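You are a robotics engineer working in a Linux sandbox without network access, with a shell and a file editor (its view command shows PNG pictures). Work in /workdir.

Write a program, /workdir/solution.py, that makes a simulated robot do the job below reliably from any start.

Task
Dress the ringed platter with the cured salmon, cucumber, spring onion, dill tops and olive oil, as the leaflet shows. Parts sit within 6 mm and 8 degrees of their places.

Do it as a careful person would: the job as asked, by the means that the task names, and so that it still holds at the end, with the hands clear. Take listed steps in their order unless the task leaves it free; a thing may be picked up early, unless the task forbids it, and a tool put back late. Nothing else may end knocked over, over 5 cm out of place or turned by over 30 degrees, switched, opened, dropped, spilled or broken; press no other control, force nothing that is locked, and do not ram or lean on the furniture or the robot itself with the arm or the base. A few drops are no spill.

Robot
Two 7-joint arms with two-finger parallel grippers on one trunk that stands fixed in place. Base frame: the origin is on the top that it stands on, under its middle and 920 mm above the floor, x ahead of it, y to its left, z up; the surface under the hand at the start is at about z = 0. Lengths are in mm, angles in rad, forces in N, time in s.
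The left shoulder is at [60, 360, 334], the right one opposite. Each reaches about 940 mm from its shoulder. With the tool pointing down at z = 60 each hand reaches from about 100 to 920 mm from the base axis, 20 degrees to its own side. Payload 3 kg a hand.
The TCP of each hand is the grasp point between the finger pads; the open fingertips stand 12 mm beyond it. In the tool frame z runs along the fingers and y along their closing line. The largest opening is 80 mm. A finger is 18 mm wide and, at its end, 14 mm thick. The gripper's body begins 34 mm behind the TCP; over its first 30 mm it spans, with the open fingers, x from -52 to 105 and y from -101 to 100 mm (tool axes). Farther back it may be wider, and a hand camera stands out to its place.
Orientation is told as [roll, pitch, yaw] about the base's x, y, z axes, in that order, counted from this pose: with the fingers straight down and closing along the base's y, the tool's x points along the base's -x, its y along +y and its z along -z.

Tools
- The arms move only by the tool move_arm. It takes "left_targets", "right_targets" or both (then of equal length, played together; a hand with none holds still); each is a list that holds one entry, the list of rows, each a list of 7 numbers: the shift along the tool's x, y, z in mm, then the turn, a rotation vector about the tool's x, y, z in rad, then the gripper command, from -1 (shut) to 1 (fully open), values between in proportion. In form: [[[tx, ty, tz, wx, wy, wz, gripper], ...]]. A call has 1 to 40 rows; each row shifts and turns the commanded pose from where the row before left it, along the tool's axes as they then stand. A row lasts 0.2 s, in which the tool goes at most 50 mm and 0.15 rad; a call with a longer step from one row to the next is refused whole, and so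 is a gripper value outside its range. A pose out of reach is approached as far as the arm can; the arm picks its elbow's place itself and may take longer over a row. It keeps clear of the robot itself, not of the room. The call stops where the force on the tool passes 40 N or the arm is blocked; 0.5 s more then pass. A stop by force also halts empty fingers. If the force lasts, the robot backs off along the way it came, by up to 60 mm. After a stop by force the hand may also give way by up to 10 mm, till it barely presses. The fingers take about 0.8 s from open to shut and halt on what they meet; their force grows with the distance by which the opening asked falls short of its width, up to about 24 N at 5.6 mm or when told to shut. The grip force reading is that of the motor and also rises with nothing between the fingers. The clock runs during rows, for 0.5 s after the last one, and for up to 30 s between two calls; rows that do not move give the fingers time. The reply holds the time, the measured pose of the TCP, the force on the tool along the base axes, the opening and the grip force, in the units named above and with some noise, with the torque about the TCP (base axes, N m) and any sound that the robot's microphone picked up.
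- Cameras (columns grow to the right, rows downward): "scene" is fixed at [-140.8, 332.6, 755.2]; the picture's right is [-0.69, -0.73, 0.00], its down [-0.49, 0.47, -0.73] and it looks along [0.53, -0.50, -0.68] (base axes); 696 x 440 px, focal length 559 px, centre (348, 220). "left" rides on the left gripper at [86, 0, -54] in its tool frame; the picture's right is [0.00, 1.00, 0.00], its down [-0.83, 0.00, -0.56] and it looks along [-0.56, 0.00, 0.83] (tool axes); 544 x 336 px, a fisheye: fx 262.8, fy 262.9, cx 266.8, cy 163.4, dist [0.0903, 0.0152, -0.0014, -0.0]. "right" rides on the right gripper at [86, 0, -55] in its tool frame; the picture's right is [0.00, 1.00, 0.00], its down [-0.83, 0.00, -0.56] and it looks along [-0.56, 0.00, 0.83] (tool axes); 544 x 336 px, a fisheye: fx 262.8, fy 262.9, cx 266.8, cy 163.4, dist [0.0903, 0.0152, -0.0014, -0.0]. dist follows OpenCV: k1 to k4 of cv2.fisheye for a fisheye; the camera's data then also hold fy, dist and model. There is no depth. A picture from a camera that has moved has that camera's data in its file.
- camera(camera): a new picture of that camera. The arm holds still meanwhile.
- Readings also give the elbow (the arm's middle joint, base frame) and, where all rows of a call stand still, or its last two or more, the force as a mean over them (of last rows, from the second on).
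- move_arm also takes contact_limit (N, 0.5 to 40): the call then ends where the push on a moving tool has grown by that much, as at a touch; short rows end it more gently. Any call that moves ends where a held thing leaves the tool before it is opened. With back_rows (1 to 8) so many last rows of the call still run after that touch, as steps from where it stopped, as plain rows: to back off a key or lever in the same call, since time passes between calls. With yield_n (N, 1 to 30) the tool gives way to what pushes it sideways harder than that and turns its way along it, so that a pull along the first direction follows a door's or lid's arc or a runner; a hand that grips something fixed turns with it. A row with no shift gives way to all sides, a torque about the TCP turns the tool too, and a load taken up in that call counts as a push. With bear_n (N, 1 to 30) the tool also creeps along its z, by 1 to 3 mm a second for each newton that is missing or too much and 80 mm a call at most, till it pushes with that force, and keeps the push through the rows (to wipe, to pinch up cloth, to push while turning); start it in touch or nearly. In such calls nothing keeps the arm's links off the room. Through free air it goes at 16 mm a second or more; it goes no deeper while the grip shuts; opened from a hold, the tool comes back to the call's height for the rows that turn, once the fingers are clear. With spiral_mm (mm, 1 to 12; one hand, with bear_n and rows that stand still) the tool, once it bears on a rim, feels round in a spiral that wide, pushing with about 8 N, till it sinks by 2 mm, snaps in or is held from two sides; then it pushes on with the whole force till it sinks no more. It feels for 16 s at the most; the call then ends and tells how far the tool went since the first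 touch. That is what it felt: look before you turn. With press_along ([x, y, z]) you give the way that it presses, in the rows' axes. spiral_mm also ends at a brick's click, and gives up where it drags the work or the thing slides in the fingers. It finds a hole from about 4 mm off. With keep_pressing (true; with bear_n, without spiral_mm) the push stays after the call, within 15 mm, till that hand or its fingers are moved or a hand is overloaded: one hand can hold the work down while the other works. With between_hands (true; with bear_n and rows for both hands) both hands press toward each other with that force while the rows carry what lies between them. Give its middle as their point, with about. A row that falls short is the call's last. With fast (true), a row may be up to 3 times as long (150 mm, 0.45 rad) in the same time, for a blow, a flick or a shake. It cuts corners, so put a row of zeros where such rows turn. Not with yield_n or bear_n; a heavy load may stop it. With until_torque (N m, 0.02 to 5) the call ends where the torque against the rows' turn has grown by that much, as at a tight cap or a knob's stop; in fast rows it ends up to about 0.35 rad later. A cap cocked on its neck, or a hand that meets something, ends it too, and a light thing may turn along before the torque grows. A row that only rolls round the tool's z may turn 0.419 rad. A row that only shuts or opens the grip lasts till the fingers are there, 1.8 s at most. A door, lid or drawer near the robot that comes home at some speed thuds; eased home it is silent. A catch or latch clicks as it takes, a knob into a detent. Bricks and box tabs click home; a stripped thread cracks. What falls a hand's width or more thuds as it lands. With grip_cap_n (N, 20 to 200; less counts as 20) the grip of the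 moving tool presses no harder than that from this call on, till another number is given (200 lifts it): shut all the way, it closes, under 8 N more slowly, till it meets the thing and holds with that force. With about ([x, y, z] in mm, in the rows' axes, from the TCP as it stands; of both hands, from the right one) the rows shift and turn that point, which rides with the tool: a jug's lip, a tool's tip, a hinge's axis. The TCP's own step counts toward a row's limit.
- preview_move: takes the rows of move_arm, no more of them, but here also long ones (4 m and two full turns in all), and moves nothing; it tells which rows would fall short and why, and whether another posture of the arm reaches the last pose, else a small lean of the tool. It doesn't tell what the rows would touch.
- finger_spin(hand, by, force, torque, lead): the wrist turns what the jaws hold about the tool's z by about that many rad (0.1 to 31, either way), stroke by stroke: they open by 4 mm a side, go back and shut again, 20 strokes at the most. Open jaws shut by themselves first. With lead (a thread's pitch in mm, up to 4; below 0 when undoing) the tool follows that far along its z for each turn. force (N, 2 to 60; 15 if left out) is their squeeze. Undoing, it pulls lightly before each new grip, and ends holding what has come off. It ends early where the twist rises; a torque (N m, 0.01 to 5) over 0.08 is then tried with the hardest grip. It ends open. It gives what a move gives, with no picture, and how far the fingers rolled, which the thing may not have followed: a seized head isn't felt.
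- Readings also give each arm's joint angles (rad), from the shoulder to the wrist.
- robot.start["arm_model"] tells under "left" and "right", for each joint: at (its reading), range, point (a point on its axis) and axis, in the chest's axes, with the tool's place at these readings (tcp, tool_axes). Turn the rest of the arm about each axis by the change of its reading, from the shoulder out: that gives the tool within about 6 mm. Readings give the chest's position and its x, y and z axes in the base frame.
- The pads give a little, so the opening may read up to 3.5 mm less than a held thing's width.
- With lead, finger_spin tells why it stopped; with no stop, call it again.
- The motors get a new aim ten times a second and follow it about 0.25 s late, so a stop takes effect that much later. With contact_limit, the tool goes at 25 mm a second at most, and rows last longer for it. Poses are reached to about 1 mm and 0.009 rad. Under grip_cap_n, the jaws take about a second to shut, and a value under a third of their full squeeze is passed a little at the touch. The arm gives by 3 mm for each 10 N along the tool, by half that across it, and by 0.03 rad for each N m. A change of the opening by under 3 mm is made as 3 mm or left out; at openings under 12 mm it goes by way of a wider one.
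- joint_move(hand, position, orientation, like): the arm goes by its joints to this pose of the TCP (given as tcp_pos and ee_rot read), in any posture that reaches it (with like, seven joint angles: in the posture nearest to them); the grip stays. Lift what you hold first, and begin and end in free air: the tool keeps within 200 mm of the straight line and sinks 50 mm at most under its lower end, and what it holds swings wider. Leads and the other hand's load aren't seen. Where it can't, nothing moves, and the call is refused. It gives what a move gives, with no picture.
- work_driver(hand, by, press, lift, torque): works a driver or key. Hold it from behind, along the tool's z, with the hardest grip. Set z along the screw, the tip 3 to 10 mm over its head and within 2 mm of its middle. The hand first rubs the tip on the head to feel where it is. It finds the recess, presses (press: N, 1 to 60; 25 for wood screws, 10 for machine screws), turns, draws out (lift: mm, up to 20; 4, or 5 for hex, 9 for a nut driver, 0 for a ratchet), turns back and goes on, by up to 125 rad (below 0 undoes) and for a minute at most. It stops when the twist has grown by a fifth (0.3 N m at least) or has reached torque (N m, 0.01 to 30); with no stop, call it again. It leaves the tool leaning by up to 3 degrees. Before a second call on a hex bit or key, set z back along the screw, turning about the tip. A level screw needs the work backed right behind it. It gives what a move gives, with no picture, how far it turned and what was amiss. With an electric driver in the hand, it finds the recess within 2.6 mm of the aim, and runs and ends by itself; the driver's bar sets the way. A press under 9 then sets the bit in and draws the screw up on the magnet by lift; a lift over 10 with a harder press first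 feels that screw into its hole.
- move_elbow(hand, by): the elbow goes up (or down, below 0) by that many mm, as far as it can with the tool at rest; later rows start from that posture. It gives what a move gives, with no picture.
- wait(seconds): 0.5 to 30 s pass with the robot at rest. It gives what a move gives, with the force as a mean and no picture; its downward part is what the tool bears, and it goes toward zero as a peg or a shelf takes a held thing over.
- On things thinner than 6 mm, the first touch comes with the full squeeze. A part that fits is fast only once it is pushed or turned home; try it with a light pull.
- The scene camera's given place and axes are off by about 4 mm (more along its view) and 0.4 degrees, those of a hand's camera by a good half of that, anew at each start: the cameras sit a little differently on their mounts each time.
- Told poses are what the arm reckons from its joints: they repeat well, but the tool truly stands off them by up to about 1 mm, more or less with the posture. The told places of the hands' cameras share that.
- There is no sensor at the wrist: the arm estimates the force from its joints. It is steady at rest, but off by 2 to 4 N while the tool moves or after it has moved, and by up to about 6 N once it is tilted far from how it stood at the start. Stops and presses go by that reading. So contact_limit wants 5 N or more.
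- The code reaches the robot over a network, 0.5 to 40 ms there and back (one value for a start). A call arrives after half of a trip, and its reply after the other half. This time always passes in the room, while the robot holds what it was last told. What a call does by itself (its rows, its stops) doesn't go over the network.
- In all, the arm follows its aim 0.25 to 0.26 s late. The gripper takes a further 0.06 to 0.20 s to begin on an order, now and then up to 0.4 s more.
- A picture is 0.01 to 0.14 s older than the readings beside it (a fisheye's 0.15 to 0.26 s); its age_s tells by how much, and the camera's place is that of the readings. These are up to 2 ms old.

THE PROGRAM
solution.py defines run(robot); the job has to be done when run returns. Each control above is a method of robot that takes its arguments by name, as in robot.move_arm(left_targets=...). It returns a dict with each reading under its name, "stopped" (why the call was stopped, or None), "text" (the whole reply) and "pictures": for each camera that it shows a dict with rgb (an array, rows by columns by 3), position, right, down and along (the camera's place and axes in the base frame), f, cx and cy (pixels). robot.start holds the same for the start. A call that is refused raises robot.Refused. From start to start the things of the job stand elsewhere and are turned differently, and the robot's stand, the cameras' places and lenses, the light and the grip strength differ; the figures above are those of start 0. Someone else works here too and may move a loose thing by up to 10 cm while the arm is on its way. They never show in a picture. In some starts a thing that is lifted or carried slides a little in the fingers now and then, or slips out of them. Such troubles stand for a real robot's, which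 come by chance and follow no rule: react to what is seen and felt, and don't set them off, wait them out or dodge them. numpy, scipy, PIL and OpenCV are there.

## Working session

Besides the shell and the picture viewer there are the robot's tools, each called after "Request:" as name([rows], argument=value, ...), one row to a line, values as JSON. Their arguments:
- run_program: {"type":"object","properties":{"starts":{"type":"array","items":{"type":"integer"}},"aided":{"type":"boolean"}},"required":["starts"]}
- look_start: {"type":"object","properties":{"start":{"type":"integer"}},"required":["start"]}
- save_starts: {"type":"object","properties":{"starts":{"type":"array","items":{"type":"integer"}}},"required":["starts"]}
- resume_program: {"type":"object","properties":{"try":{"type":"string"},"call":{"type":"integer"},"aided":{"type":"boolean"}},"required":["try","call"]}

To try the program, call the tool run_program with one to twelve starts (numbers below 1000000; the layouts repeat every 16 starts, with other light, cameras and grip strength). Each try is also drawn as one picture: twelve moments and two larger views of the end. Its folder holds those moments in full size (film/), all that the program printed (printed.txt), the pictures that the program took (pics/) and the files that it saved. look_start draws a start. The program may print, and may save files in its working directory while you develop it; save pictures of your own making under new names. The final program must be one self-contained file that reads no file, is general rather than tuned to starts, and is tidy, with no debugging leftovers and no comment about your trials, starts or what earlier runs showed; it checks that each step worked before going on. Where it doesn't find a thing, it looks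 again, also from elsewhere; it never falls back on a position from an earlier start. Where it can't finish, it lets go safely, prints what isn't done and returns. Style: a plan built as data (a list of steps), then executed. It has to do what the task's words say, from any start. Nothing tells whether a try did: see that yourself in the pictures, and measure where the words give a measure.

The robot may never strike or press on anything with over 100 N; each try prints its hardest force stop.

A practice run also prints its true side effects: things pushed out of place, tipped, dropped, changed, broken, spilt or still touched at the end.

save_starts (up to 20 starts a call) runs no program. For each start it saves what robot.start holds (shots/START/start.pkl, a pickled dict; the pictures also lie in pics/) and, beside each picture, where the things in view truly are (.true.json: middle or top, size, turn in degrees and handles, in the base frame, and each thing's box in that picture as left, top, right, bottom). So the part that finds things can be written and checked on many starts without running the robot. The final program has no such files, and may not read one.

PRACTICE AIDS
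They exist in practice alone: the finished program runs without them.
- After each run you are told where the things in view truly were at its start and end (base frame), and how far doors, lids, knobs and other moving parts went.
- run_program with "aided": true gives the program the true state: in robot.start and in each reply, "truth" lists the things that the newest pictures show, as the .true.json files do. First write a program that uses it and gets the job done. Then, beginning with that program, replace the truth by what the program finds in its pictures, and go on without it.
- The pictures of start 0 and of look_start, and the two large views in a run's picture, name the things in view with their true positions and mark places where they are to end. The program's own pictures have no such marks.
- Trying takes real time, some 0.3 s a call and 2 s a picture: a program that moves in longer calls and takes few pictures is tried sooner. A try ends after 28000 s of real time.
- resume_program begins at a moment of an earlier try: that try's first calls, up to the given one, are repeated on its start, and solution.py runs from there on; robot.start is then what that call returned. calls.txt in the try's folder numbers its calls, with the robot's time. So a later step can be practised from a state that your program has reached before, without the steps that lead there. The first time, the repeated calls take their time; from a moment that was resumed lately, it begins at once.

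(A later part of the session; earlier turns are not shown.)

```bash
cd /workdir/dev; wc -l src/*.py; cat src/00_head.py src/30_scene.py
```

```text
    24 src/00_head.py
   103 src/10_geom.py
   150 src/20_chain.py
   198 src/30_scene.py
   139 src/40_view.py
   171 src/50_counter.py
   146 src/52_fit.py
   237 src/54_detect.py
   335 src/60_arm.py
   263 src/70_grasp.py
   188 src/80_lookout.py
   281 src/85_cook.py
  2235 total
"""Dress the ringed platter as its leaflet shows.

The hand cameras map the counter and measure each part; a model of the arms and of the counter
chooses the hand, the grasp and the way. Lengths are in mm, angles in rad, poses are 4 x 4
matrices in the base frame.
"""
from collections import namedtuple
from contextlib import suppress
from dataclasses import dataclass, field, replace

import cv2
import numpy as np
from scipy import ndimage
from scipy.optimize import least_squares
from scipy.sparse.csgraph import dijkstra
from scipy.spatial.transform import Rotation

UP = np.array([0.0, 0.0, 1.0])
DOWNWARD = np.diag([-1.0, 1.0, -1.0])
DEG = np.pi / 180


class Setback(Exception):
    """A step did not work out; it may be tried again from a fresh look."""
# ---------------------------------------------------------------- the things on the counter

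# The opening at which the pads touch a part, by how much they close further to hold it
# unharmed, and the least force that tells of a hold.
Pinch = namedtuple("Pinch", "width bite force")


@dataclass(frozen=True)
class Kind:
    """A kind of part. All are round; heights run along the axis from the lower end."""
    name: str
    colour: str
    bulk: tuple       # cylinders (from, to, radius) that enclose it
    outline: tuple    # circles (height, radius) that span what the cameras measure
    handle: tuple     # the heights between which the pads may hold it
    pinch: Pinch
    rim: tuple = ()   # height, radius and width of a bright band on its top
    crown: tuple = ()  # circles that span its leaves

    @property
    def height(self):
        return self.bulk[-1][1]

    @property
    def radius(self):
        return self.bulk[-1][2]

    @property
    def slender(self):
        return len(self.bulk) > 1


OIL = Kind("olive oil dish", "yellow", ((0, 27, 24.5),), ((17, 21.0), (27, 21.8)),
           (10, 27), Pinch(48.0, 3.0, 2.0), rim=(27, 23.2, 2.0))
CUP = Kind("cucumber cup", "green", ((0, 26, 23),), ((0, 22.8), (25.7, 22.8)),
           (8, 26), Pinch(46.0, 3.0, 2.0), rim=(25.7, 20.0, 6.0))
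CURL = Kind("cucumber curl", "green", ((0, 27, 22.5),), ((0, 21.5), (25, 21.5)),
            (8, 25), Pinch(44.5, 3.2, 2.0))
SALMON = Kind("salmon roll", "red", ((0, 30, 14),), ((0, 13.2), (27, 13.4)),
              (3, 28), Pinch(27.5, 2.0, 1.8))
ONION = Kind("spring onion brush", "green", ((0, 48, 6.5), (48, 64, 9)), ((0, 5.6), (41, 5.4)),
             (38, 58), Pinch(12.8, 2.3, 2.0), crown=((41, 5.4), (60, 8)))
DILL = Kind("dill top", "green", ((0, 40, 2.5), (40, 52, 9), (52, 72, 15)), ((0, 2.0), (38, 2.0)),
            (52, 66), Pinch(32.8, 2.0, 1.5), crown=((38, 2), (58, 13), (67, 10)))


@dataclass(eq=False)
class Part:
    kind: Kind
    foot: np.ndarray
    axis: np.ndarray
    step: tuple = None       # the step of the plan that it fulfils where it is
    inspected: bool = False  # it has been looked at from close by
    failures: int = 0        # how often it could not be taken

    def at(self, height):
        return self.foot + self.axis * height

    @property
    def middle(self):
        return self.at(self.kind.height / 2)

    @property
    def tilt(self):
        return angle_between(self.axis, UP)

    @property
    def frame(self):
        return pose(self.foot, swing(UP, self.axis))

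    def moved(self, frame):
        return Part(self.kind, carried(frame, self.foot[None])[0], frame[:3, :3] @ self.axis)

    def balls(self):
        return beads([(self.at(a + min(r, b - a) / 2), self.at(b - min(r, b - a) / 2), r)
                      for a, b, r in self.kind.bulk])

    def distance(self, points):
        height = (points - self.foot) @ self.axis
        across = norm(points - self.foot - height[..., None] * self.axis)
        return np.min([prism_distance(across - r, np.abs(height - (a + b) / 2) - (b - a) / 2)
                       for a, b, r in self.kind.bulk], 0)


PLATTER_RADIUS, PLATTER_RIM, PLATTER_FLOOR = 115.3, 14.0, 9.0
RING_CIRCLE, RING_RADIUS, RING_TOP = 68.0, 29.0, 12.0
BOARD_TOP, PLATE_TOP = 8.0, 28.0
RACK_SIZE, RACK_FLOOR = np.array([200.0, 44.0, 22.0]), 5.0
RACK_HOLES = np.arange(-80, 81, 32)
LEAFLET_SIZE = np.array([135.0, 420.0, 265.0])
WORK_WIDTH = 400.0
MAP_CORNER, MAP_CELL, MAP_SHAPE = np.array([60.0, -780.0]), 3.0, (250, 440)


def map_points(height):
    cells = MAP_CORNER + MAP_CELL * np.stack(np.indices(MAP_SHAPE), -1)
    return np.dstack([cells, np.full(MAP_SHAPE, float(height))])


def map_lookup(grid, points):
    index = np.moveaxis((points[..., :2] - MAP_CORNER) / MAP_CELL, -1, 0)
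    return ndimage.map_coordinates(grid, index, order=1, mode="nearest")


@dataclass
class Scene:
    """What is known of the counter."""
    platter: np.ndarray = None   # frame under its middle, x toward the ring nearest the leaflet
    platter_radius: float = PLATTER_RADIUS
    leaflet: np.ndarray = None   # frame at the middle of its lower edge, x toward its back
    rack: np.ndarray = None      # frame under its middle, x along it
    boards: np.ndarray = field(  # map of the signed distance from the cutting boards
        default_factory=lambda: np.full(MAP_SHAPE, 200.0))
    bare: np.ndarray = None      # map of how far the bare counter extends round each cell
    unknown: float = 270.0       # the height up to which things may stand that are not mapped yet
    columns: list = field(default_factory=list)
    plates: list = field(default_factory=list)
    parts: list = field(default_factory=list)

    def loose_parts(self, kind=None):
        return [part for part in self.parts if part.step is None and kind in (None, part.kind)]

    def discs(self):
        return [(self.platter[:2, 3], PLATTER_RADIUS, PLATTER_RIM)] + self.plates

    def in_work_area(self, points):
        return np.abs(points[..., 1] - self.platter[1, 3] - 40) < WORK_WIDTH

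    def support(self, points):
        """The height of the surface under each point."""
        height = np.where(map_lookup(self.boards, points) < 0, BOARD_TOP, 0.0)
        on_platter = norm(points[..., :2] - self.platter[:2, 3]) < PLATTER_RADIUS
        return np.where(on_platter, PLATTER_FLOOR, height)

    def leaflet_distance(self, points):
        x, y, z = np.moveaxis(carried(inverse(self.leaflet), points), -1, 0)
        depth, width, height = LEAFLET_SIZE
        off_face = (z * depth - x * height) / np.hypot(depth, height)
        return prism_distance(np.abs(y) - width / 2 - 6, np.maximum(off_face, z - height))

    def leaflet_outline(self):
        corners = LEAFLET_SIZE * np.array([(0, -0.5, 0), (0, 0.5, 0), (1, 0.5, 1), (1, -0.5, 1)])
        sides = np.linspace(corners, np.roll(corners, -1, 0), 20, axis=1)
        return carried(self.leaflet, sides.reshape(-1, 3))

    def rack_distance(self, points):
        if self.rack is None:
            return np.full(points.shape[:-1], np.inf)
        across = rectangle_distance(carried(inverse(self.rack), points), RACK_SIZE)
        return prism_distance(across, points[..., 2] - RACK_SIZE[2])

    def column_distance(self, points):
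        """Distance of each point from the columns that carry the robot's shoulders."""
        across = np.min([norm(points[..., :2] - column) for column in self.columns], 0)
        z = points[..., 2]
        return prism_distance(across - np.interp(z, (90, 150), (72, 58)), z - 390)

    def may_hold_part(self, points):
        return self.in_work_area(points) & (self.leaflet_distance(points) > 8)

    def has_room_for(self, part):
        """Whether the part can be where it seems to be: in no other, and above the counter."""
        upper = part.at(0.75 * part.kind.height)[None]
        return (min(part.foot[2], upper[0, 2]) > -5
                and all(other.distance(upper)[0] > 0 for other in self.parts if other is not part))

    def hides(self, points, eye, but=()):
        """Whether a part, the rack or the platter's rings stand between each point and the eye."""
        steps = np.array([0, 2, 5, 9, 14, 20, 27, 35, 44, 54, 65, 77])
        line = points[:, None] + unit(eye - points)[:, None] * steps[:, None]
        hidden = (self.support(points) == PLATTER_FLOOR) & (points[:, 2] < RING_TOP + 1)
        for part in self.parts:
            if part not in but and (norm(points - part.middle) < 120).any():
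                hidden |= (part.distance(line) < 1.5).any(1)
        return hidden | (self.rack_distance(line) < 1).any(1)

    def distance(self, points, but=()):
        """Signed distance of each point from everything known, except the parts in `but`."""
        z = points[..., 2]
        if self.leaflet is None:
            return z - self.unknown
        unseen = prism_distance(WORK_WIDTH + 150 - np.abs(points[..., 1] - self.platter[1, 3]),
                                z - 290)
        result = np.minimum(self.leaflet_distance(points) - 6, unseen)
        low = points[z < 190]
        height = low[:, 2]
        gaps = [height - self.unknown,
                prism_distance(map_lookup(self.boards, low), height - BOARD_TOP)]
        gaps += [prism_distance(norm(low[:, :2] - middle) - radius, height - top)
                 for middle, radius, top in self.discs()]
        gaps = np.min(gaps + [self.rack_distance(low)], 0)
        for part in self.parts:
            if part not in but:
                x, y, _ = part.middle
                near = np.flatnonzero((np.abs(low[:, 0] - x) < 130) & (np.abs(low[:, 1] - y) < 130))
                gaps[near] = np.minimum(gaps[near], part.distance(low[near]))
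        result[z < 190] = np.minimum(result[z < 190], gaps)
        return result
```

```bash
cd /workdir/dev; cat src/60_arm.py
```

```text
# ---------------------------------------------------------------- moving an arm

BODY_MARGIN = 33.0    # what the robot keeps between its own links
ROOM_MARGIN = 18.0    # kept from the things on the counter while travelling
TRAVEL_FLOOR = 50.0   # nothing travels lower than this
TOUCH_FORCE = 6.0
JOINT_WEIGHTS = np.array([1.0, 1.0, 1.0, 1.0, 0.7, 0.7, 0.45])
EASY_POSTURE = np.array([0, -0.3, 0, 2.3, 0, 1.1, 0])


def spill_room(tools, load):
    """By how many more degrees the load may tilt in each tool pose."""
    if load is None or load.kind is not OIL:
        return np.full(tools.shape[:-2], 180.0)
    return 9 - angle_between(tools[..., :3, :3] @ load.axis, UP) / DEG


class Arm:
    """One arm of the robot: its readings, its moves and the checks before them."""

    def __init__(self, robot, side, scene):
        self.robot, self.side, self.scene = robot, side, scene
        self.other = None
        self.load = None   # the part in the fingers, in the tool frame
        self.opening = 80.0       # the opening that frees that part
        self.error = np.zeros(3)  # how far the tool was last seen to stand off its reading
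        self.shunned = []  # tool poses at which a grasp went wrong
        self.claimed = []  # postures that the other arm has to leave free
        start = robot.start
        self.chain = Chain(start["arm_model"][side], np.array(start["chest position"]))
        scene.columns.append(self.chain.shoulder[:2])
        self.read(start)
        self.asked_gap = min(self.gap, 80.0)
        self.lens = Lens(start["pictures"][side])
        self.mount = inverse(self.tool) @ camera_pose(start["pictures"][side])
        self.fixtures = np.vstack([MAST, [*start["pictures"]["scene"]["position"], 25]])
        self.parked = EASY_POSTURE + [0, -0.25, 0, 0, 0, 0.25, 0]
        self.parked[0] = 0.8 * self.chain.signs[0] * np.sign(self.chain.shoulder[1])
        self.random = np.random.default_rng(0)

    def read(self, reply):
        turned = Rotation.from_euler("xyz", reply[f"{self.side}_ee_rot"]).as_matrix()
        self.tool = pose(reply[f"{self.side}_tcp_pos"], turned @ DOWNWARD)
        self.q = np.array(reply[f"{self.side}_joint angles"])
        self.gap = reply[f"{self.side}_finger_gap"]
        self.grip_force = reply[f"{self.side}_grip_force"]
        return reply

    # -- checks

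    def other_balls(self, *postures):
        """The bulk of the rest of the robot, with the other arm in all of the postures."""
        chain = self.other.chain
        return np.vstack([np.c_[chain.balls(q), chain.radii] for q in postures] + [self.fixtures])

    def body_gap(self, q, *other_postures):
        """The least gap between this arm and the rest of the robot, for each posture."""
        chain, rest = self.chain, self.other_balls(*other_postures)
        balls = chain.balls(q)
        moving = chain.owner >= 2
        return np.minimum(chain.own_gap(balls),
                          ball_gap(balls[..., moving, :], chain.radii[moving],
                                   rest[:, :3], rest[:, 3]))

    def column_gap(self, tools):
        hand = self.chain.hand
        return (self.scene.column_distance(carried(tools, hand[:, :3])) - hand[:, 3]).min(-1)

    def link_gap(self, q):
        """The least gap between the links behind the hand and the things on the counter."""
        links = (self.chain.owner >= 3) & (self.chain.owner <= 7)
        gaps = self.scene.distance(self.chain.balls(q)[..., links, :]) - self.chain.radii[links]
        return gaps.min(-1)

    def hand_gaps(self, tools, opening, but=()):
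        """The least gaps of the fingers and of the hand's body, for each tool pose."""
        hand = self.chain.hand
        fingers = self.scene.distance(carried(tools, finger_points(opening)), but)
        body = self.scene.distance(carried(tools, hand[:, :3]), but) - hand[:, 3]
        return fingers.min(-1), body.min(-1)

    def travel_room(self, tools, load, but=()):
        """By how much the hand and its load exceed the room that they need to travel."""
        fingers = beads([((0, -46, 0), (0, 46, 0), 13)])
        balls = np.vstack([self.chain.hand, fingers] + ([load.balls()] if load else []))
        points = carried(tools, balls[:, :3])
        room = np.minimum(self.scene.distance(points, but) - ROOM_MARGIN,
                          points[..., 2] - TRAVEL_FLOOR)
        return (room - balls[:, 3]).min(-1)

    def headroom(self):
        """How far the hand can sink before it or its load meets something."""
        drops = np.arange(0.0, 600.0)
        balls = np.vstack([self.chain.hand, self.load.balls()])
        tools = shifted(self.tool, -drops[:, None] * UP)
        gaps = (self.scene.distance(carried(tools, balls[:, :3])) - balls[:, 3]).min(-1)
        return drops[np.argmax(np.minimum(gaps, self.hand_gaps(tools, self.opening)[0]) < 2)]

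    def slack(self, q):
        """By how much each posture exceeds all margins for travelling."""
        tools = self.chain.tool_pose(q)
        return np.stack([self.body_gap(q, self.other.q, *self.other.claimed) - BODY_MARGIN,
                         self.link_gap(q) - ROOM_MARGIN, self.travel_room(tools, self.load),
                         spill_room(tools, self.load)], -1)

    def ranked_postures(self, tools, costs, near):
        """Postures for the tool poses, the handiest first, in batches of (postures, numbers)."""
        for best in batches(np.argsort(costs)[:min(1000, np.isfinite(costs).sum())], 250):
            q, index = self.chain.postures(tools[best])
            way = norm((q - near) * JOINT_WEIGHTS)
            strain = 0.5 * np.abs(q[:, 2]) + 0.25 * np.abs(q[:, 4])
            strain += 3 * np.maximum(0.35 - self.chain.leeway(q), 0)
            for batch in batches(np.argsort(costs[best[index]] + 0.5 * way + strain)[:4000], 40):
                yield q[batch], best[index[batch]]

    # -- travelling by the joints

    def route(self, goal):
        """Postures that lead to the goal by straight joint moves, or None."""
        floor = np.minimum(self.slack(np.array([self.q, goal])).min(0) - 2, -2)

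        def passable(a, b):
            q = np.linspace(a, b, 3 + int(norm((b - a) * JOINT_WEIGHTS) / 0.04))
            path = self.chain.tool_pose(q)[:, :3, 3]
            stray = norm(path - np.linspace(path[0], path[-1], len(path))).max()
            sink = min(path[0, 2], path[-1, 2]) - path[:, 2].min()
            return stray < 150 and sink < 30 and (self.slack(q) > floor).all()

        if passable(self.q, goal):
            return [goal]
        ends = np.array([self.q, goal])
        outward = unit((self.chain.tool_pose(ends)[:, :3, 3] - self.chain.shoulder) * [1, 1, 0])
        nodes = [ends, EASY_POSTURE[None]]
        for shift in (UP * 120, UP * 60 + outward * 120):
            raised = self.chain.follow(ends, shift, 3)[0][:, 1:]
            nodes.append(np.linspace(raised[0], raised[1], 5).reshape(-1, 7))
        nodes = np.vstack(nodes)
        spread = self.random.uniform(0.05, 0.5, (400, 1)) * self.random.normal(size=(400, 7))
        extra = np.vstack([nodes[2:], self.level_postures(ends),
                           nodes[self.random.integers(len(nodes), size=400)] + spread])
        extra = extra[self.chain.leeway(extra) > 0.08]
        nodes = np.vstack([ends, extra[(self.slack(extra) > 0).all(-1)]])
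        lengths = norm((nodes[:, None] - nodes) * JOINT_WEIGHTS)
        costs = lengths + 0.15 * lengths ** 2 + 0.3
        costs[0, 1] = costs[1, 0] = np.inf
        checked = set()
        for _ in range(400):
            total, before = dijkstra(costs, indices=0, return_predecessors=True)
            if np.isinf(total[1]):
                break
            path = [1]
            while path[0] != 0:
                path.insert(0, before[path[0]])
            for a, b in zip(path, path[1:]):
                if (a, b) not in checked and not passable(nodes[a], nodes[b]):
                    costs[a, b] = costs[b, a] = np.inf
                    break
                checked.add((a, b))
            else:
                return list(nodes[path[1:]])
        return None

    def level_postures(self, ends):
        """Postures above the way between two others, with the tool tilted as at its end."""
        between = ends[0] + self.random.uniform(size=(40, 1)) * (ends[1] - ends[0])
        tools, upward = self.chain.tool_pose(between), self.chain.tool_pose(ends[1])[2, :3]
        level = [swing(rotation @ upward, UP) @ rotation for rotation in tools[:, :3, :3]]
        spins = turn(UP, self.random.uniform(-1.45, 1.45, 40) ** 3)
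        places = tools[:, :3, 3] + self.random.uniform((0, -40, 10), (90, 40, 80), (40, 3))
        q, index = self.chain.postures(pose(places, spins @ level))
        return q[np.argsort(norm((q - between[index]) * JOINT_WEIGHTS))[:160:2]]

    def joint_move(self, q, halvings=3):
        """Go to the posture in one move, or in shorter ones where the robot refuses that."""
        tool = self.chain.tool_pose(q)
        angles = Rotation.from_matrix(tool[:3, :3] @ DOWNWARD).as_euler("xyz")
        try:
            reply = self.robot.joint_move(hand=self.side, position=tool[:3, 3].tolist(),
                                          orientation=angles.tolist(), like=q.tolist())
        except self.robot.Refused as refusal:
            if not halvings:
                raise Setback(f"the {self.side} arm refused a move: {refusal}") from None
            self.joint_move((self.q + q) / 2, halvings - 1)
            self.joint_move(q, halvings - 1)
        else:
            if self.read(reply)["stopped"]:
                raise Setback(f"the {self.side} arm {reply['stopped']}")

    def travel(self, goal):
        route = self.route(goal)
        if route is None:
            raise Setback(f"no clear way for the {self.side} arm")
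        for q in route:
            self.joint_move(q)

    def travel_to_any(self, tools, costs):
        """Go to the handiest of the tool poses that is clear, and return its number."""
        setback, tries = Setback(f"no clear posture for the {self.side} arm"), 0
        roomy = (self.travel_room(tools, self.load) > 4) & (self.column_gap(tools) > BODY_MARGIN)
        hand, rest = self.chain.hand[::2], self.other_balls(self.other.q, *self.other.claimed)
        for batch in batches(np.flatnonzero(roomy), 500):
            gaps = ball_gap(carried(tools[batch], hand[:, :3]), hand[:, 3], rest[:, :3], rest[:, 3])
            roomy[batch] = gaps > BODY_MARGIN + 6
        for q, index in self.ranked_postures(tools, np.where(roomy, costs, np.inf), self.q):
            clear = np.flatnonzero((self.slack(q) > 4).all(-1))
            if len(clear):
                try:
                    self.travel(q[clear[0]])
                    return index[clear[0]]
                except Setback as reason:
                    setback, tries = reason, tries + 1
                    if tries == 3:
                        break
        raise setback

    def park(self):
        """Go high up to the arm's own side, unless it is there."""
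        if np.abs(self.q - self.parked).max() > 0.2:
            self.travel(self.parked)

    def take_the_floor(self):
        """Get the other arm out of the way."""
        try:
            self.other.park()
        except Setback:
            self.park()
            self.other.park()

    # -- straight moves and the grip

    def rows(self, target):
        """Rows for a straight move from where the tool is."""
        change = inverse(self.tool) @ target
        spin = rotation_vector(change[:3, :3])
        count = int(np.clip(np.ceil(max(norm(change[:3, 3]) / 5, norm(spin) / 0.05)), 1, 40))
        return [[*(rotation_matrix(-spin * k / count) @ change[:3, 3] / count).tolist(),
                 *(spin / count).tolist(), self.asked_gap / 40 - 1] for k in range(count)]

    def play(self, rows, **options):
        return self.read(self.robot.move_arm(**{f"{self.side}_targets": [rows]}, **options))

    def move(self, target):
        """Go straight to the target, unless a touch stops the tool twice at the same place.

        Returns by how much the tool stays short of it.
        """
        short = np.inf
        for _ in range(5):
            stopped = self.play(self.rows(target), contact_limit=TOUCH_FORCE)["stopped"]
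            before, short = short, norm((target - self.tool)[:3, 3])
            if short < (1.5 if stopped else 0.4) or short > before - 1.5:
                break
        return short

    def set_gap(self, gap):
        self.asked_gap = float(np.clip(gap, 0, 80))
        self.play([[0, 0, 0, 0, 0, 0, self.asked_gap / 40 - 1]])

    def squeeze(self, holds):
        """Close on a part, each time a little further, till the fingers hold it."""
        width, bite, force = holds.pinch
        gap = width - bite
        for _ in range(9):
            self.set_gap(gap)
            if self.grip_force > force:
                return
            gap = min(gap, max(self.gap - 0.3 * bite, 0.78 * width))
            self.set_gap(holds.opening)
        raise Setback("the fingers found nothing to hold")

    def has_grip(self):
        if self.grip_force < 1:
            self.read(self.robot.wait(seconds=0.5))
        return self.grip_force > 0.6

    def check_grip(self):
        if not self.has_grip():
            raise Setback("it has slipped out of the fingers")

    # -- looking

    def look(self):
        self.read(self.robot.wait(seconds=0.5))
        picture = self.robot.camera(camera=self.side)["pictures"][self.side]
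        own = self.chain.owner <= 5
        bodies = np.vstack([np.c_[self.chain.balls(self.q), self.chain.radii][own],
                            self.other_balls(self.other.q)])
        return View(picture, self.lens, self.tool, self.gap, bodies)

    def look_down(self, eye, bearing):
        """A picture straight down from `eye`, its long side about along the bearing."""
        options = [(side + off, lean) for side in (-90, 90) for off in (-30, 0, 30)
                   for lean in (38, 25)]
        rotations = np.array([attitude(bearing + yaw * DEG, lean * DEG) for yaw, lean in options])
        costs = np.array([abs(abs(yaw) - 90) / 20 - lean / 10 for yaw, lean in options])
        self.travel_to_any(pose(eye - rotations @ self.mount[:3, 3], rotations), costs)
        return self.look()

    def look_at(self, target, distance, slant, unlike=(), toward=()):
        self.go_to_see(target, distance, slant, unlike, toward)
        return self.look()

    def go_to_see(self, target, distance, slant, unlike, toward):
        """Aim the camera at the target from about that far, and about `slant` off the vertical.

        It looks from another side than the views in `unlike`, and by preference from
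        one of the sides in `toward`.
        """
        options = [(heading(side * DEG), step) for side in range(0, 360, 20) for step in range(7)]
        sides, steps = (np.array(column) for column in zip(*options))
        slants = np.interp(steps, (0, 4), (slant, max(slant, 58 * DEG)))[:, None]
        lines = np.sin(slants) * sides + np.cos(slants) * UP
        eyes = target + lines * (distance * (1 + 0.12 * steps))[:, None]
        costs = 1.2 * steps
        if len(toward):
            costs += 4 * np.min([angle_between(sides, side) for side in toward], 0) ** 2
        for view in unlike:
            costs += 9 * np.maximum(1.3 * slant - angle_between(lines, view.eye - target), 0)
        sight = target + np.linspace(0.3, 1, 12)[:, None] * (eyes - target)[:, None]
        costs += 20 * (self.scene.column_distance(sight).min(-1) < 25)
        hand = self.other.chain.hand
        costs += 6 * (ball_gap(sight, 0, carried(self.other.tool, hand[:, :3]), hand[:, 3]) < 10)
        if self.scene.leaflet is not None:
            costs += 20 * (self.scene.leaflet_distance(sight).min(-1) < 10)
            aimed_at = [part for part in self.scene.parts if norm(part.middle - target) < 20]
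            near = target + circle(12, -3, 6)
            costs += [4 * self.scene.hides(near, eye, aimed_at).mean() for eye in eyes]
        turns = [(attitude(yaw * DEG, lean * DEG), abs(lean) / 80)
                 for yaw in range(0, 360, 20) for lean in range(-48, 49, 16)]
        rotations = np.array([rotation for rotation, _ in turns])
        tools = pose(eyes[:, None] - rotations @ self.mount[:3, 3], rotations)
        spot = self.lens.project(carried(inverse(tools @ self.mount), target[None])[..., 0, :])
        off = norm((spot - self.lens.centre - (0, 5)) / (190, 85))
        costs = costs[:, None] + [cost for _, cost in turns] + off ** 2
        self.travel_to_any(tools[off < 1], costs[off < 1])
```

```bash
cd /workdir/dev; cat src/70_grasp.py
```

```text
# ---------------------------------------------------------------- choosing a grasp

FINGER_MARGIN, HAND_MARGIN = 1.0, 4.0

# A tool pose, the posture at the free point above it, and the way from that pose to that point.
Approach = namedtuple("Approach", "tool posture way cost")
# Tool poses in a part's frame with their costs, how to close on it, and the opening that passes it.
Holds = namedtuple("Holds", "frames costs pinch opening")
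# How a hand takes a part, and for which goal.
Grasp = namedtuple("Grasp", "arm approach holds goal cost")


def side_holds(kind, span, pinch, spare, pitches, offsets):
    """Holds that close across a part's axis, between the two heights of `span`."""
    low, high = span
    pitch, height, offset = (grid.ravel() for grid in np.meshgrid(
        np.array(pitches) * DEG, np.arange(high + 6, low + 4, -2.7), offsets))
    frames = pose(np.c_[offset, 0 * offset, height], attitude(0, pitch))
    x, _, z = np.moveaxis(carried(inverse(frames), UP * np.arange(low, high + 1)[:, None]), -1, 0)
    contact = ((np.abs(x) < 8) & (z > -7.5) & (z < 10)).sum(-1)
    costs = 3 * ramp(contact, 15, 0) + np.abs(offset) / 5
    if kind.slender:
        costs += np.abs(height - (low + high) / 2) / 6
    hand = beads(HAND_CAPSULES)
    room = Part(kind, np.zeros(3), UP).distance(carried(frames, hand[:, :3])) - hand[:, 3]
    keep = (contact >= 6) & (room.min(-1) > 5)
    return Holds(frames[keep], costs[keep], pinch, pinch.width + spare)


def seating_holds(kind):
    """Holds that leave a part's lower end free and in sight."""
    if kind.slender:
        return side_holds(kind, kind.handle, kind.pinch, 14.0, range(-54, 19, 6), range(-4, 5, 2))
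    return side_holds(kind, kind.handle, kind.pinch, 10.0, range(-60, 61, 6), range(-8, 9, 4))


def handle_holds(kind):
    return side_holds(kind, kind.handle, kind.pinch, 10.0, range(-90, 91, 6), range(-8, 9, 4))


def head_holds(kind):
    """Holds that close on a bushy head, also askew to the stem."""
    middle = pose(np.mean(kind.handle) * UP - UP)
    options = [(pitch * DEG, skew * DEG, short) for pitch in np.r_[-114:-41:12, 42:115:12]
               for skew in (0, -25, 25, -45, 45) for short in (0, 2, 4, 6)]
    frames = [middle @ pose(rotation=attitude(0, pitch) @ turn(UP, skew)) @ pose(-short * UP)
              for pitch, skew, short in options]
    costs = [2 * skew ** 2 + (short / 4) ** 2 for _, skew, short in options]
    pinch = kind.pinch._replace(width=kind.pinch.width + 2)
    return Holds(np.array(frames), np.array(costs), pinch, pinch.width + 5)


def stem_holds(kind):
    """Holds on the bare stem of a slender part."""
    height, radius = kind.outline[-1]
    return side_holds(kind, (height - 22, height), Pinch(2 * radius, 0.6, 1.2), 7.0,
                      np.r_[-114:-41:12, 42:115:12], np.r_[-9.5:-3:1.5, 0, 3.5:10:1.5])


def end_holds(kind):
    """Holds that close on the two ends of a round part."""
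    axes = np.array([[0, 1, 0], [0, 0, 1], [1, 0, 0.0]]).T
    shifts = np.array([(-short, aside, kind.height / 2 - 0.5)
                       for short in range(0, 13, 3) for aside in range(-9, 10, 3)])
    frames = np.concatenate([pose(shifts, axes), pose(shifts, axes @ turn(UP, np.pi))])
    pinch = kind.pinch._replace(width=kind.height + 1)
    return Holds(frames, 2 + norm(frames[:, :2, 3]) / 7, pinch, kind.height + 10.0)


def centred(load):
    """A part in the tool frame, as the closing fingers have pushed it between them."""
    height = np.clip((4 * UP - load.foot) @ load.axis, 0, load.kind.height)
    if abs(load.axis[1]) > 0.9:
        height = load.kind.height / 2
    return replace(load, foot=load.foot - load.at(height) * [0, 1, 0])


def clearance_costs(arm, tools, opening, but):
    """A cost for the narrowness round each tool pose; infinite where the hand does not fit."""
    costs = np.full(len(tools), np.inf)
    lowest = carried(tools, finger_points(opening))[..., 2].min(-1)
    fits = np.flatnonzero(lowest > FINGER_MARGIN)
    fits = fits[arm.column_gap(tools[fits]) > BODY_MARGIN - 3]
    if len(fits):
        fingers, body = arm.hand_gaps(tools[fits], opening, but)
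        costs[fits] = np.where((fingers > FINGER_MARGIN) & (body > HAND_MARGIN),
                               1.2 * ramp(fingers, 4, 1) + 0.8 * ramp(body, 16, 4), np.inf)
    return costs


def find_approach(arm, tools, costs, opening, load_of, but, start=None):
    """The cheapest of the tool poses that the arm can reach in a straight move, or None.

    If the arm is to bring the load along, `start` is the posture that it comes from.
    """
    for q, index in arm.ranked_postures(tools, costs, EASY_POSTURE if start is None else start):
        free = (arm.body_gap(q, arm.other.parked) > BODY_MARGIN) & (arm.link_gap(q) > 8)
        if start is not None:
            room = spill_room(arm.chain.tool_pose(np.linspace(start, q, 5)), load_of(tools[0]))
            free &= room.min(0) > np.minimum(room[0], 0) - 1
        for posture, k in list(zip(q[free], index[free]))[::4]:
            tool, load = tools[k], load_of(tools[k])
            rise = unit(UP - tool[2, 1] * tool[:3, 1])
            for way in [rise] + [-tool[:3, 2]] * int(arm.column_gap(tool) < 80):
                lengths = np.arange(55, 140, 10)
                room = arm.travel_room(shifted(tool, way * lengths[:, None]), load, but)
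                way = way * lengths[np.argmax(room > 0)]
                (track,), (good,) = arm.chain.follow(posture[None], way, 5)
                passing = shifted(tool, way * np.array([0.1, 0.25, 0.5, 0.75])[:, None])
                if (good and room.max() > 0
                        and arm.body_gap(track, arm.other.parked).min() > BODY_MARGIN
                        and np.isfinite(clearance_costs(arm, passing, opening, but)).all()):
                    strain = 3 * max(0.35 - arm.chain.leeway(track).min(), 0)
                    return Approach(tool, track[-1], way, costs[k] + strain)
    return None


@dataclass
class Seat:
    """A goal: the part stands upright with its foot at a point, so deep in what receives it."""
    foot: np.ndarray
    depth: float
    cost = 0.0

    def tools(self, arm, load, count=36):
        """Tool poses that bring the load there, and the cost of each.

        Those are cheap in which the two hands' cameras can look at it across each other.
        """
        upright = swing(DOWNWARD @ load.axis, UP) @ DOWNWARD
        rotations = turn(UP, np.arange(count) * 2 * np.pi / count) @ upright
        tools = pose(self.foot - rotations @ load.foot, rotations)
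        watched_from = unit((arm.other.chain.shoulder - self.foot) * [1, 1, 0])
        crossing = np.abs(rotations[:, :, 1] @ watched_from)
        in_the_way = ramp(-rotations[:, :, 2] @ watched_from, 0.1, 0.6)
        return tools, lean_costs(tools) + 1.5 * ramp(crossing, 0.85, 0.3) + 3 * in_the_way


@dataclass
class Stopover:
    """A goal: the part stands or lies on a free spot, from where it is easier to take."""
    spots: np.ndarray
    standing: bool
    cost = 5.0

    def tools(self, arm, load, count=12):
        kind = load.kind
        leans = np.arange(-42, 43, 3) * DEG
        tilts = angle_between(attitude(0, leans) @ load.axis, UP)
        resting = 0 if self.standing else (78 if kind is DILL else 90) * DEG
        fall = np.abs(tilts - resting)
        costs = np.where(fall < 22 * DEG, (fall / (12 * DEG)) ** 2 + (leans / 0.7) ** 2, np.inf)
        best = np.argsort(costs)[:4]
        rotations = attitude(np.arange(count)[:, None] * 2 * np.pi / count, leans[best])
        corners = np.vstack([circle(radius, height, 16)
                             for height, radius in kind.outline + kind.crown])
        corners = carried(pose(rotation=rotations) @ load.frame, corners)
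        under = (rotations @ load.middle) * [1, 1, 0] + (corners[..., 2:].min(-2) - 0.7) * UP
        spots = self.spots[:count // 4]
        tools = pose(spots[:, None, None] - under, rotations)
        behind = carried(tools, load.at(180)[None])[..., 0, :] * [1, 1, 0] + 150 * UP
        room = np.minimum(arm.scene.leaflet_distance(behind), (behind - arm.chain.shoulder)[..., 0])
        costs = costs[best] + 0.3 * np.arange(len(spots))[:, None, None] + 3 * ramp(room, 170, 80)
        return tools.reshape(-1, 4, 4), costs.ravel()


def free_spots(arm, part):
    """Level spots with room all round that are handy for the arm, the best first."""
    scene = arm.scene
    cells = map_points(0)[::3, ::3].reshape(-1, 3)
    cells[:, 2] = scene.support(cells)
    level = np.maximum(-map_lookup(scene.boards, cells), map_lookup(scene.bare, cells) - 10)
    room = [scene.rack_distance(cells), scene.leaflet_distance(cells)]
    room += [norm(cells[:, :2] - middle) - radius + 15 for middle, radius, _ in scene.discs()]
    room += [other.distance(cells + 15 * UP) for other in scene.parts if other is not part]
    room = np.min(room, 0)
    reach = norm((cells - arm.chain.shoulder)[:, :2])
    need = part.kind.height / 2 + 12
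    score = np.minimum(room, 100) + np.minimum(level, need + 15) - np.abs(reach - 430) / 6
    score[(level < need) | (room < need + 12) | (reach < 270)] = -np.inf
    score[(cells[:, 0] < arm.chain.shoulder[0] + 130) | ~scene.in_work_area(cells)] = -np.inf
    spots = []
    while len(spots) < 3 and np.isfinite(score.max()):
        spots.append(cells[score.argmax()])
        score[norm(cells - spots[-1]) < 70] = -np.inf
    return np.reshape(spots, (-1, 3))


def find_delivery(arm, posture, load, opening, goal, but=()):
    """How the arm brings a load from that posture to the goal, or None."""
    tools, costs = goal.tools(arm, load)
    drops = np.repeat([0.5, 2.5, 4.5, 7], len(tools))
    tools = shifted(np.tile(tools, (4, 1, 1)), drops[:, None] * UP)
    costs = np.tile(costs, 4) + drops + clearance_costs(arm, tools, opening, but)
    return find_approach(arm, tools, costs, opening, lambda tool: load, but, posture)


def lean_costs(tools):
    return (angle_between(tools[..., :3, 2], -UP) / (45 * DEG)) ** 2


def find_grasp(arm, part, holds, goal):
    """How the arm takes the part so that it can bring it to the goal, or None."""
    level = unit(np.cross(UP, part.axis + [1e-6, 0, 0]))
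    frame = pose(part.foot, np.c_[np.cross(level, part.axis), level, part.axis])
    spins = np.r_[-60:61:5, 120:241:5] if part.tilt > 60 * DEG else np.arange(0, 360, 15)
    tools = frame @ pose(rotation=turn(UP, spins * DEG)) @ holds.frames[:, None]
    costs = holds.costs[:, None] + lean_costs(tools) + 4 * np.abs(tools[..., 2, 1])
    costs[angle_between(tools[..., :3, 2], -UP) > 66 * DEG] = np.inf
    for tool in arm.shunned:
        if norm(tool[:3, 3] - part.middle) < part.kind.height:
            costs += 3 * ramp(np.abs(tools[..., :3, :3] - tool[:3, :3]).max((-1, -2)), 0.5, 0.1)

    def load_of(tool):
        return part.moved(inverse(tool))

    totals, opening = np.full(costs.shape, np.inf), holds.opening
    waiting = [k for k in np.argsort(costs.min(1)) if np.isfinite(costs[k].min())]
    for _ in range(8):
        while waiting and costs[waiting[0]].min() < totals.min() + 1:
            k = waiting.pop(0)
            tried = np.isfinite(costs[k])
            taking = clearance_costs(arm, tools[k, tried], opening, [part])
            if np.isfinite(taking).any():
                ends, end_costs = goal.tools(arm, load_of(tools[k, 0]), 12)
                giving = end_costs + clearance_costs(arm, ends, opening, [part])
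                totals[k, tried] = costs[k, tried] + taking + giving.min(initial=np.inf)
        approach = find_approach(arm, tools.reshape(-1, 4, 4), totals.ravel(), opening, load_of,
                                 [part])
        if approach is None:
            totals[:] = np.inf
        elif find_delivery(arm, approach.posture, load_of(approach.tool), opening, goal, [part]):
            return Grasp(arm, approach, holds, goal, approach.cost + goal.cost)
        else:
            axes = inverse(tools[:, 0])[:, :3, :3] @ part.axis
            totals[angle_between(axes, load_of(approach.tool).axis) < 8 * DEG] = np.inf
    return None


def plan_grasp(arms, part, seat):
    """The best way to take the part: straight to its seat, or else by way of a free spot."""
    kind, best = part.kind, None
    any_side = handle_holds(kind)
    options = [(seating_holds(kind), None)]
    if kind is DILL:
        options += [(head_holds(kind), False), (stem_holds(kind), False)]
    elif kind is ONION:
        options += [(any_side, False), (end_holds(kind), False)]
    else:
        options += [(any_side, True)]
        options += [(any_side, False), (end_holds(kind), False)] * int(part.tilt > 45 * DEG)
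    for holds, standing in options:
        for arm in arms:
            if best is None or best.cost > (3 if standing is None else Stopover.cost + 1):
                goal = seat if standing is None else Stopover(free_spots(arm, part), standing)
                grasp = find_grasp(arm, part, holds, goal)
                if grasp and (best is None or grasp.cost + 0.5 < best.cost):
                    best = grasp
        if best and best.goal is not seat or best and standing:
            break
    if best is None:
        raise Setback(f"no hand can take the {kind.name} where it is")
    return best
```

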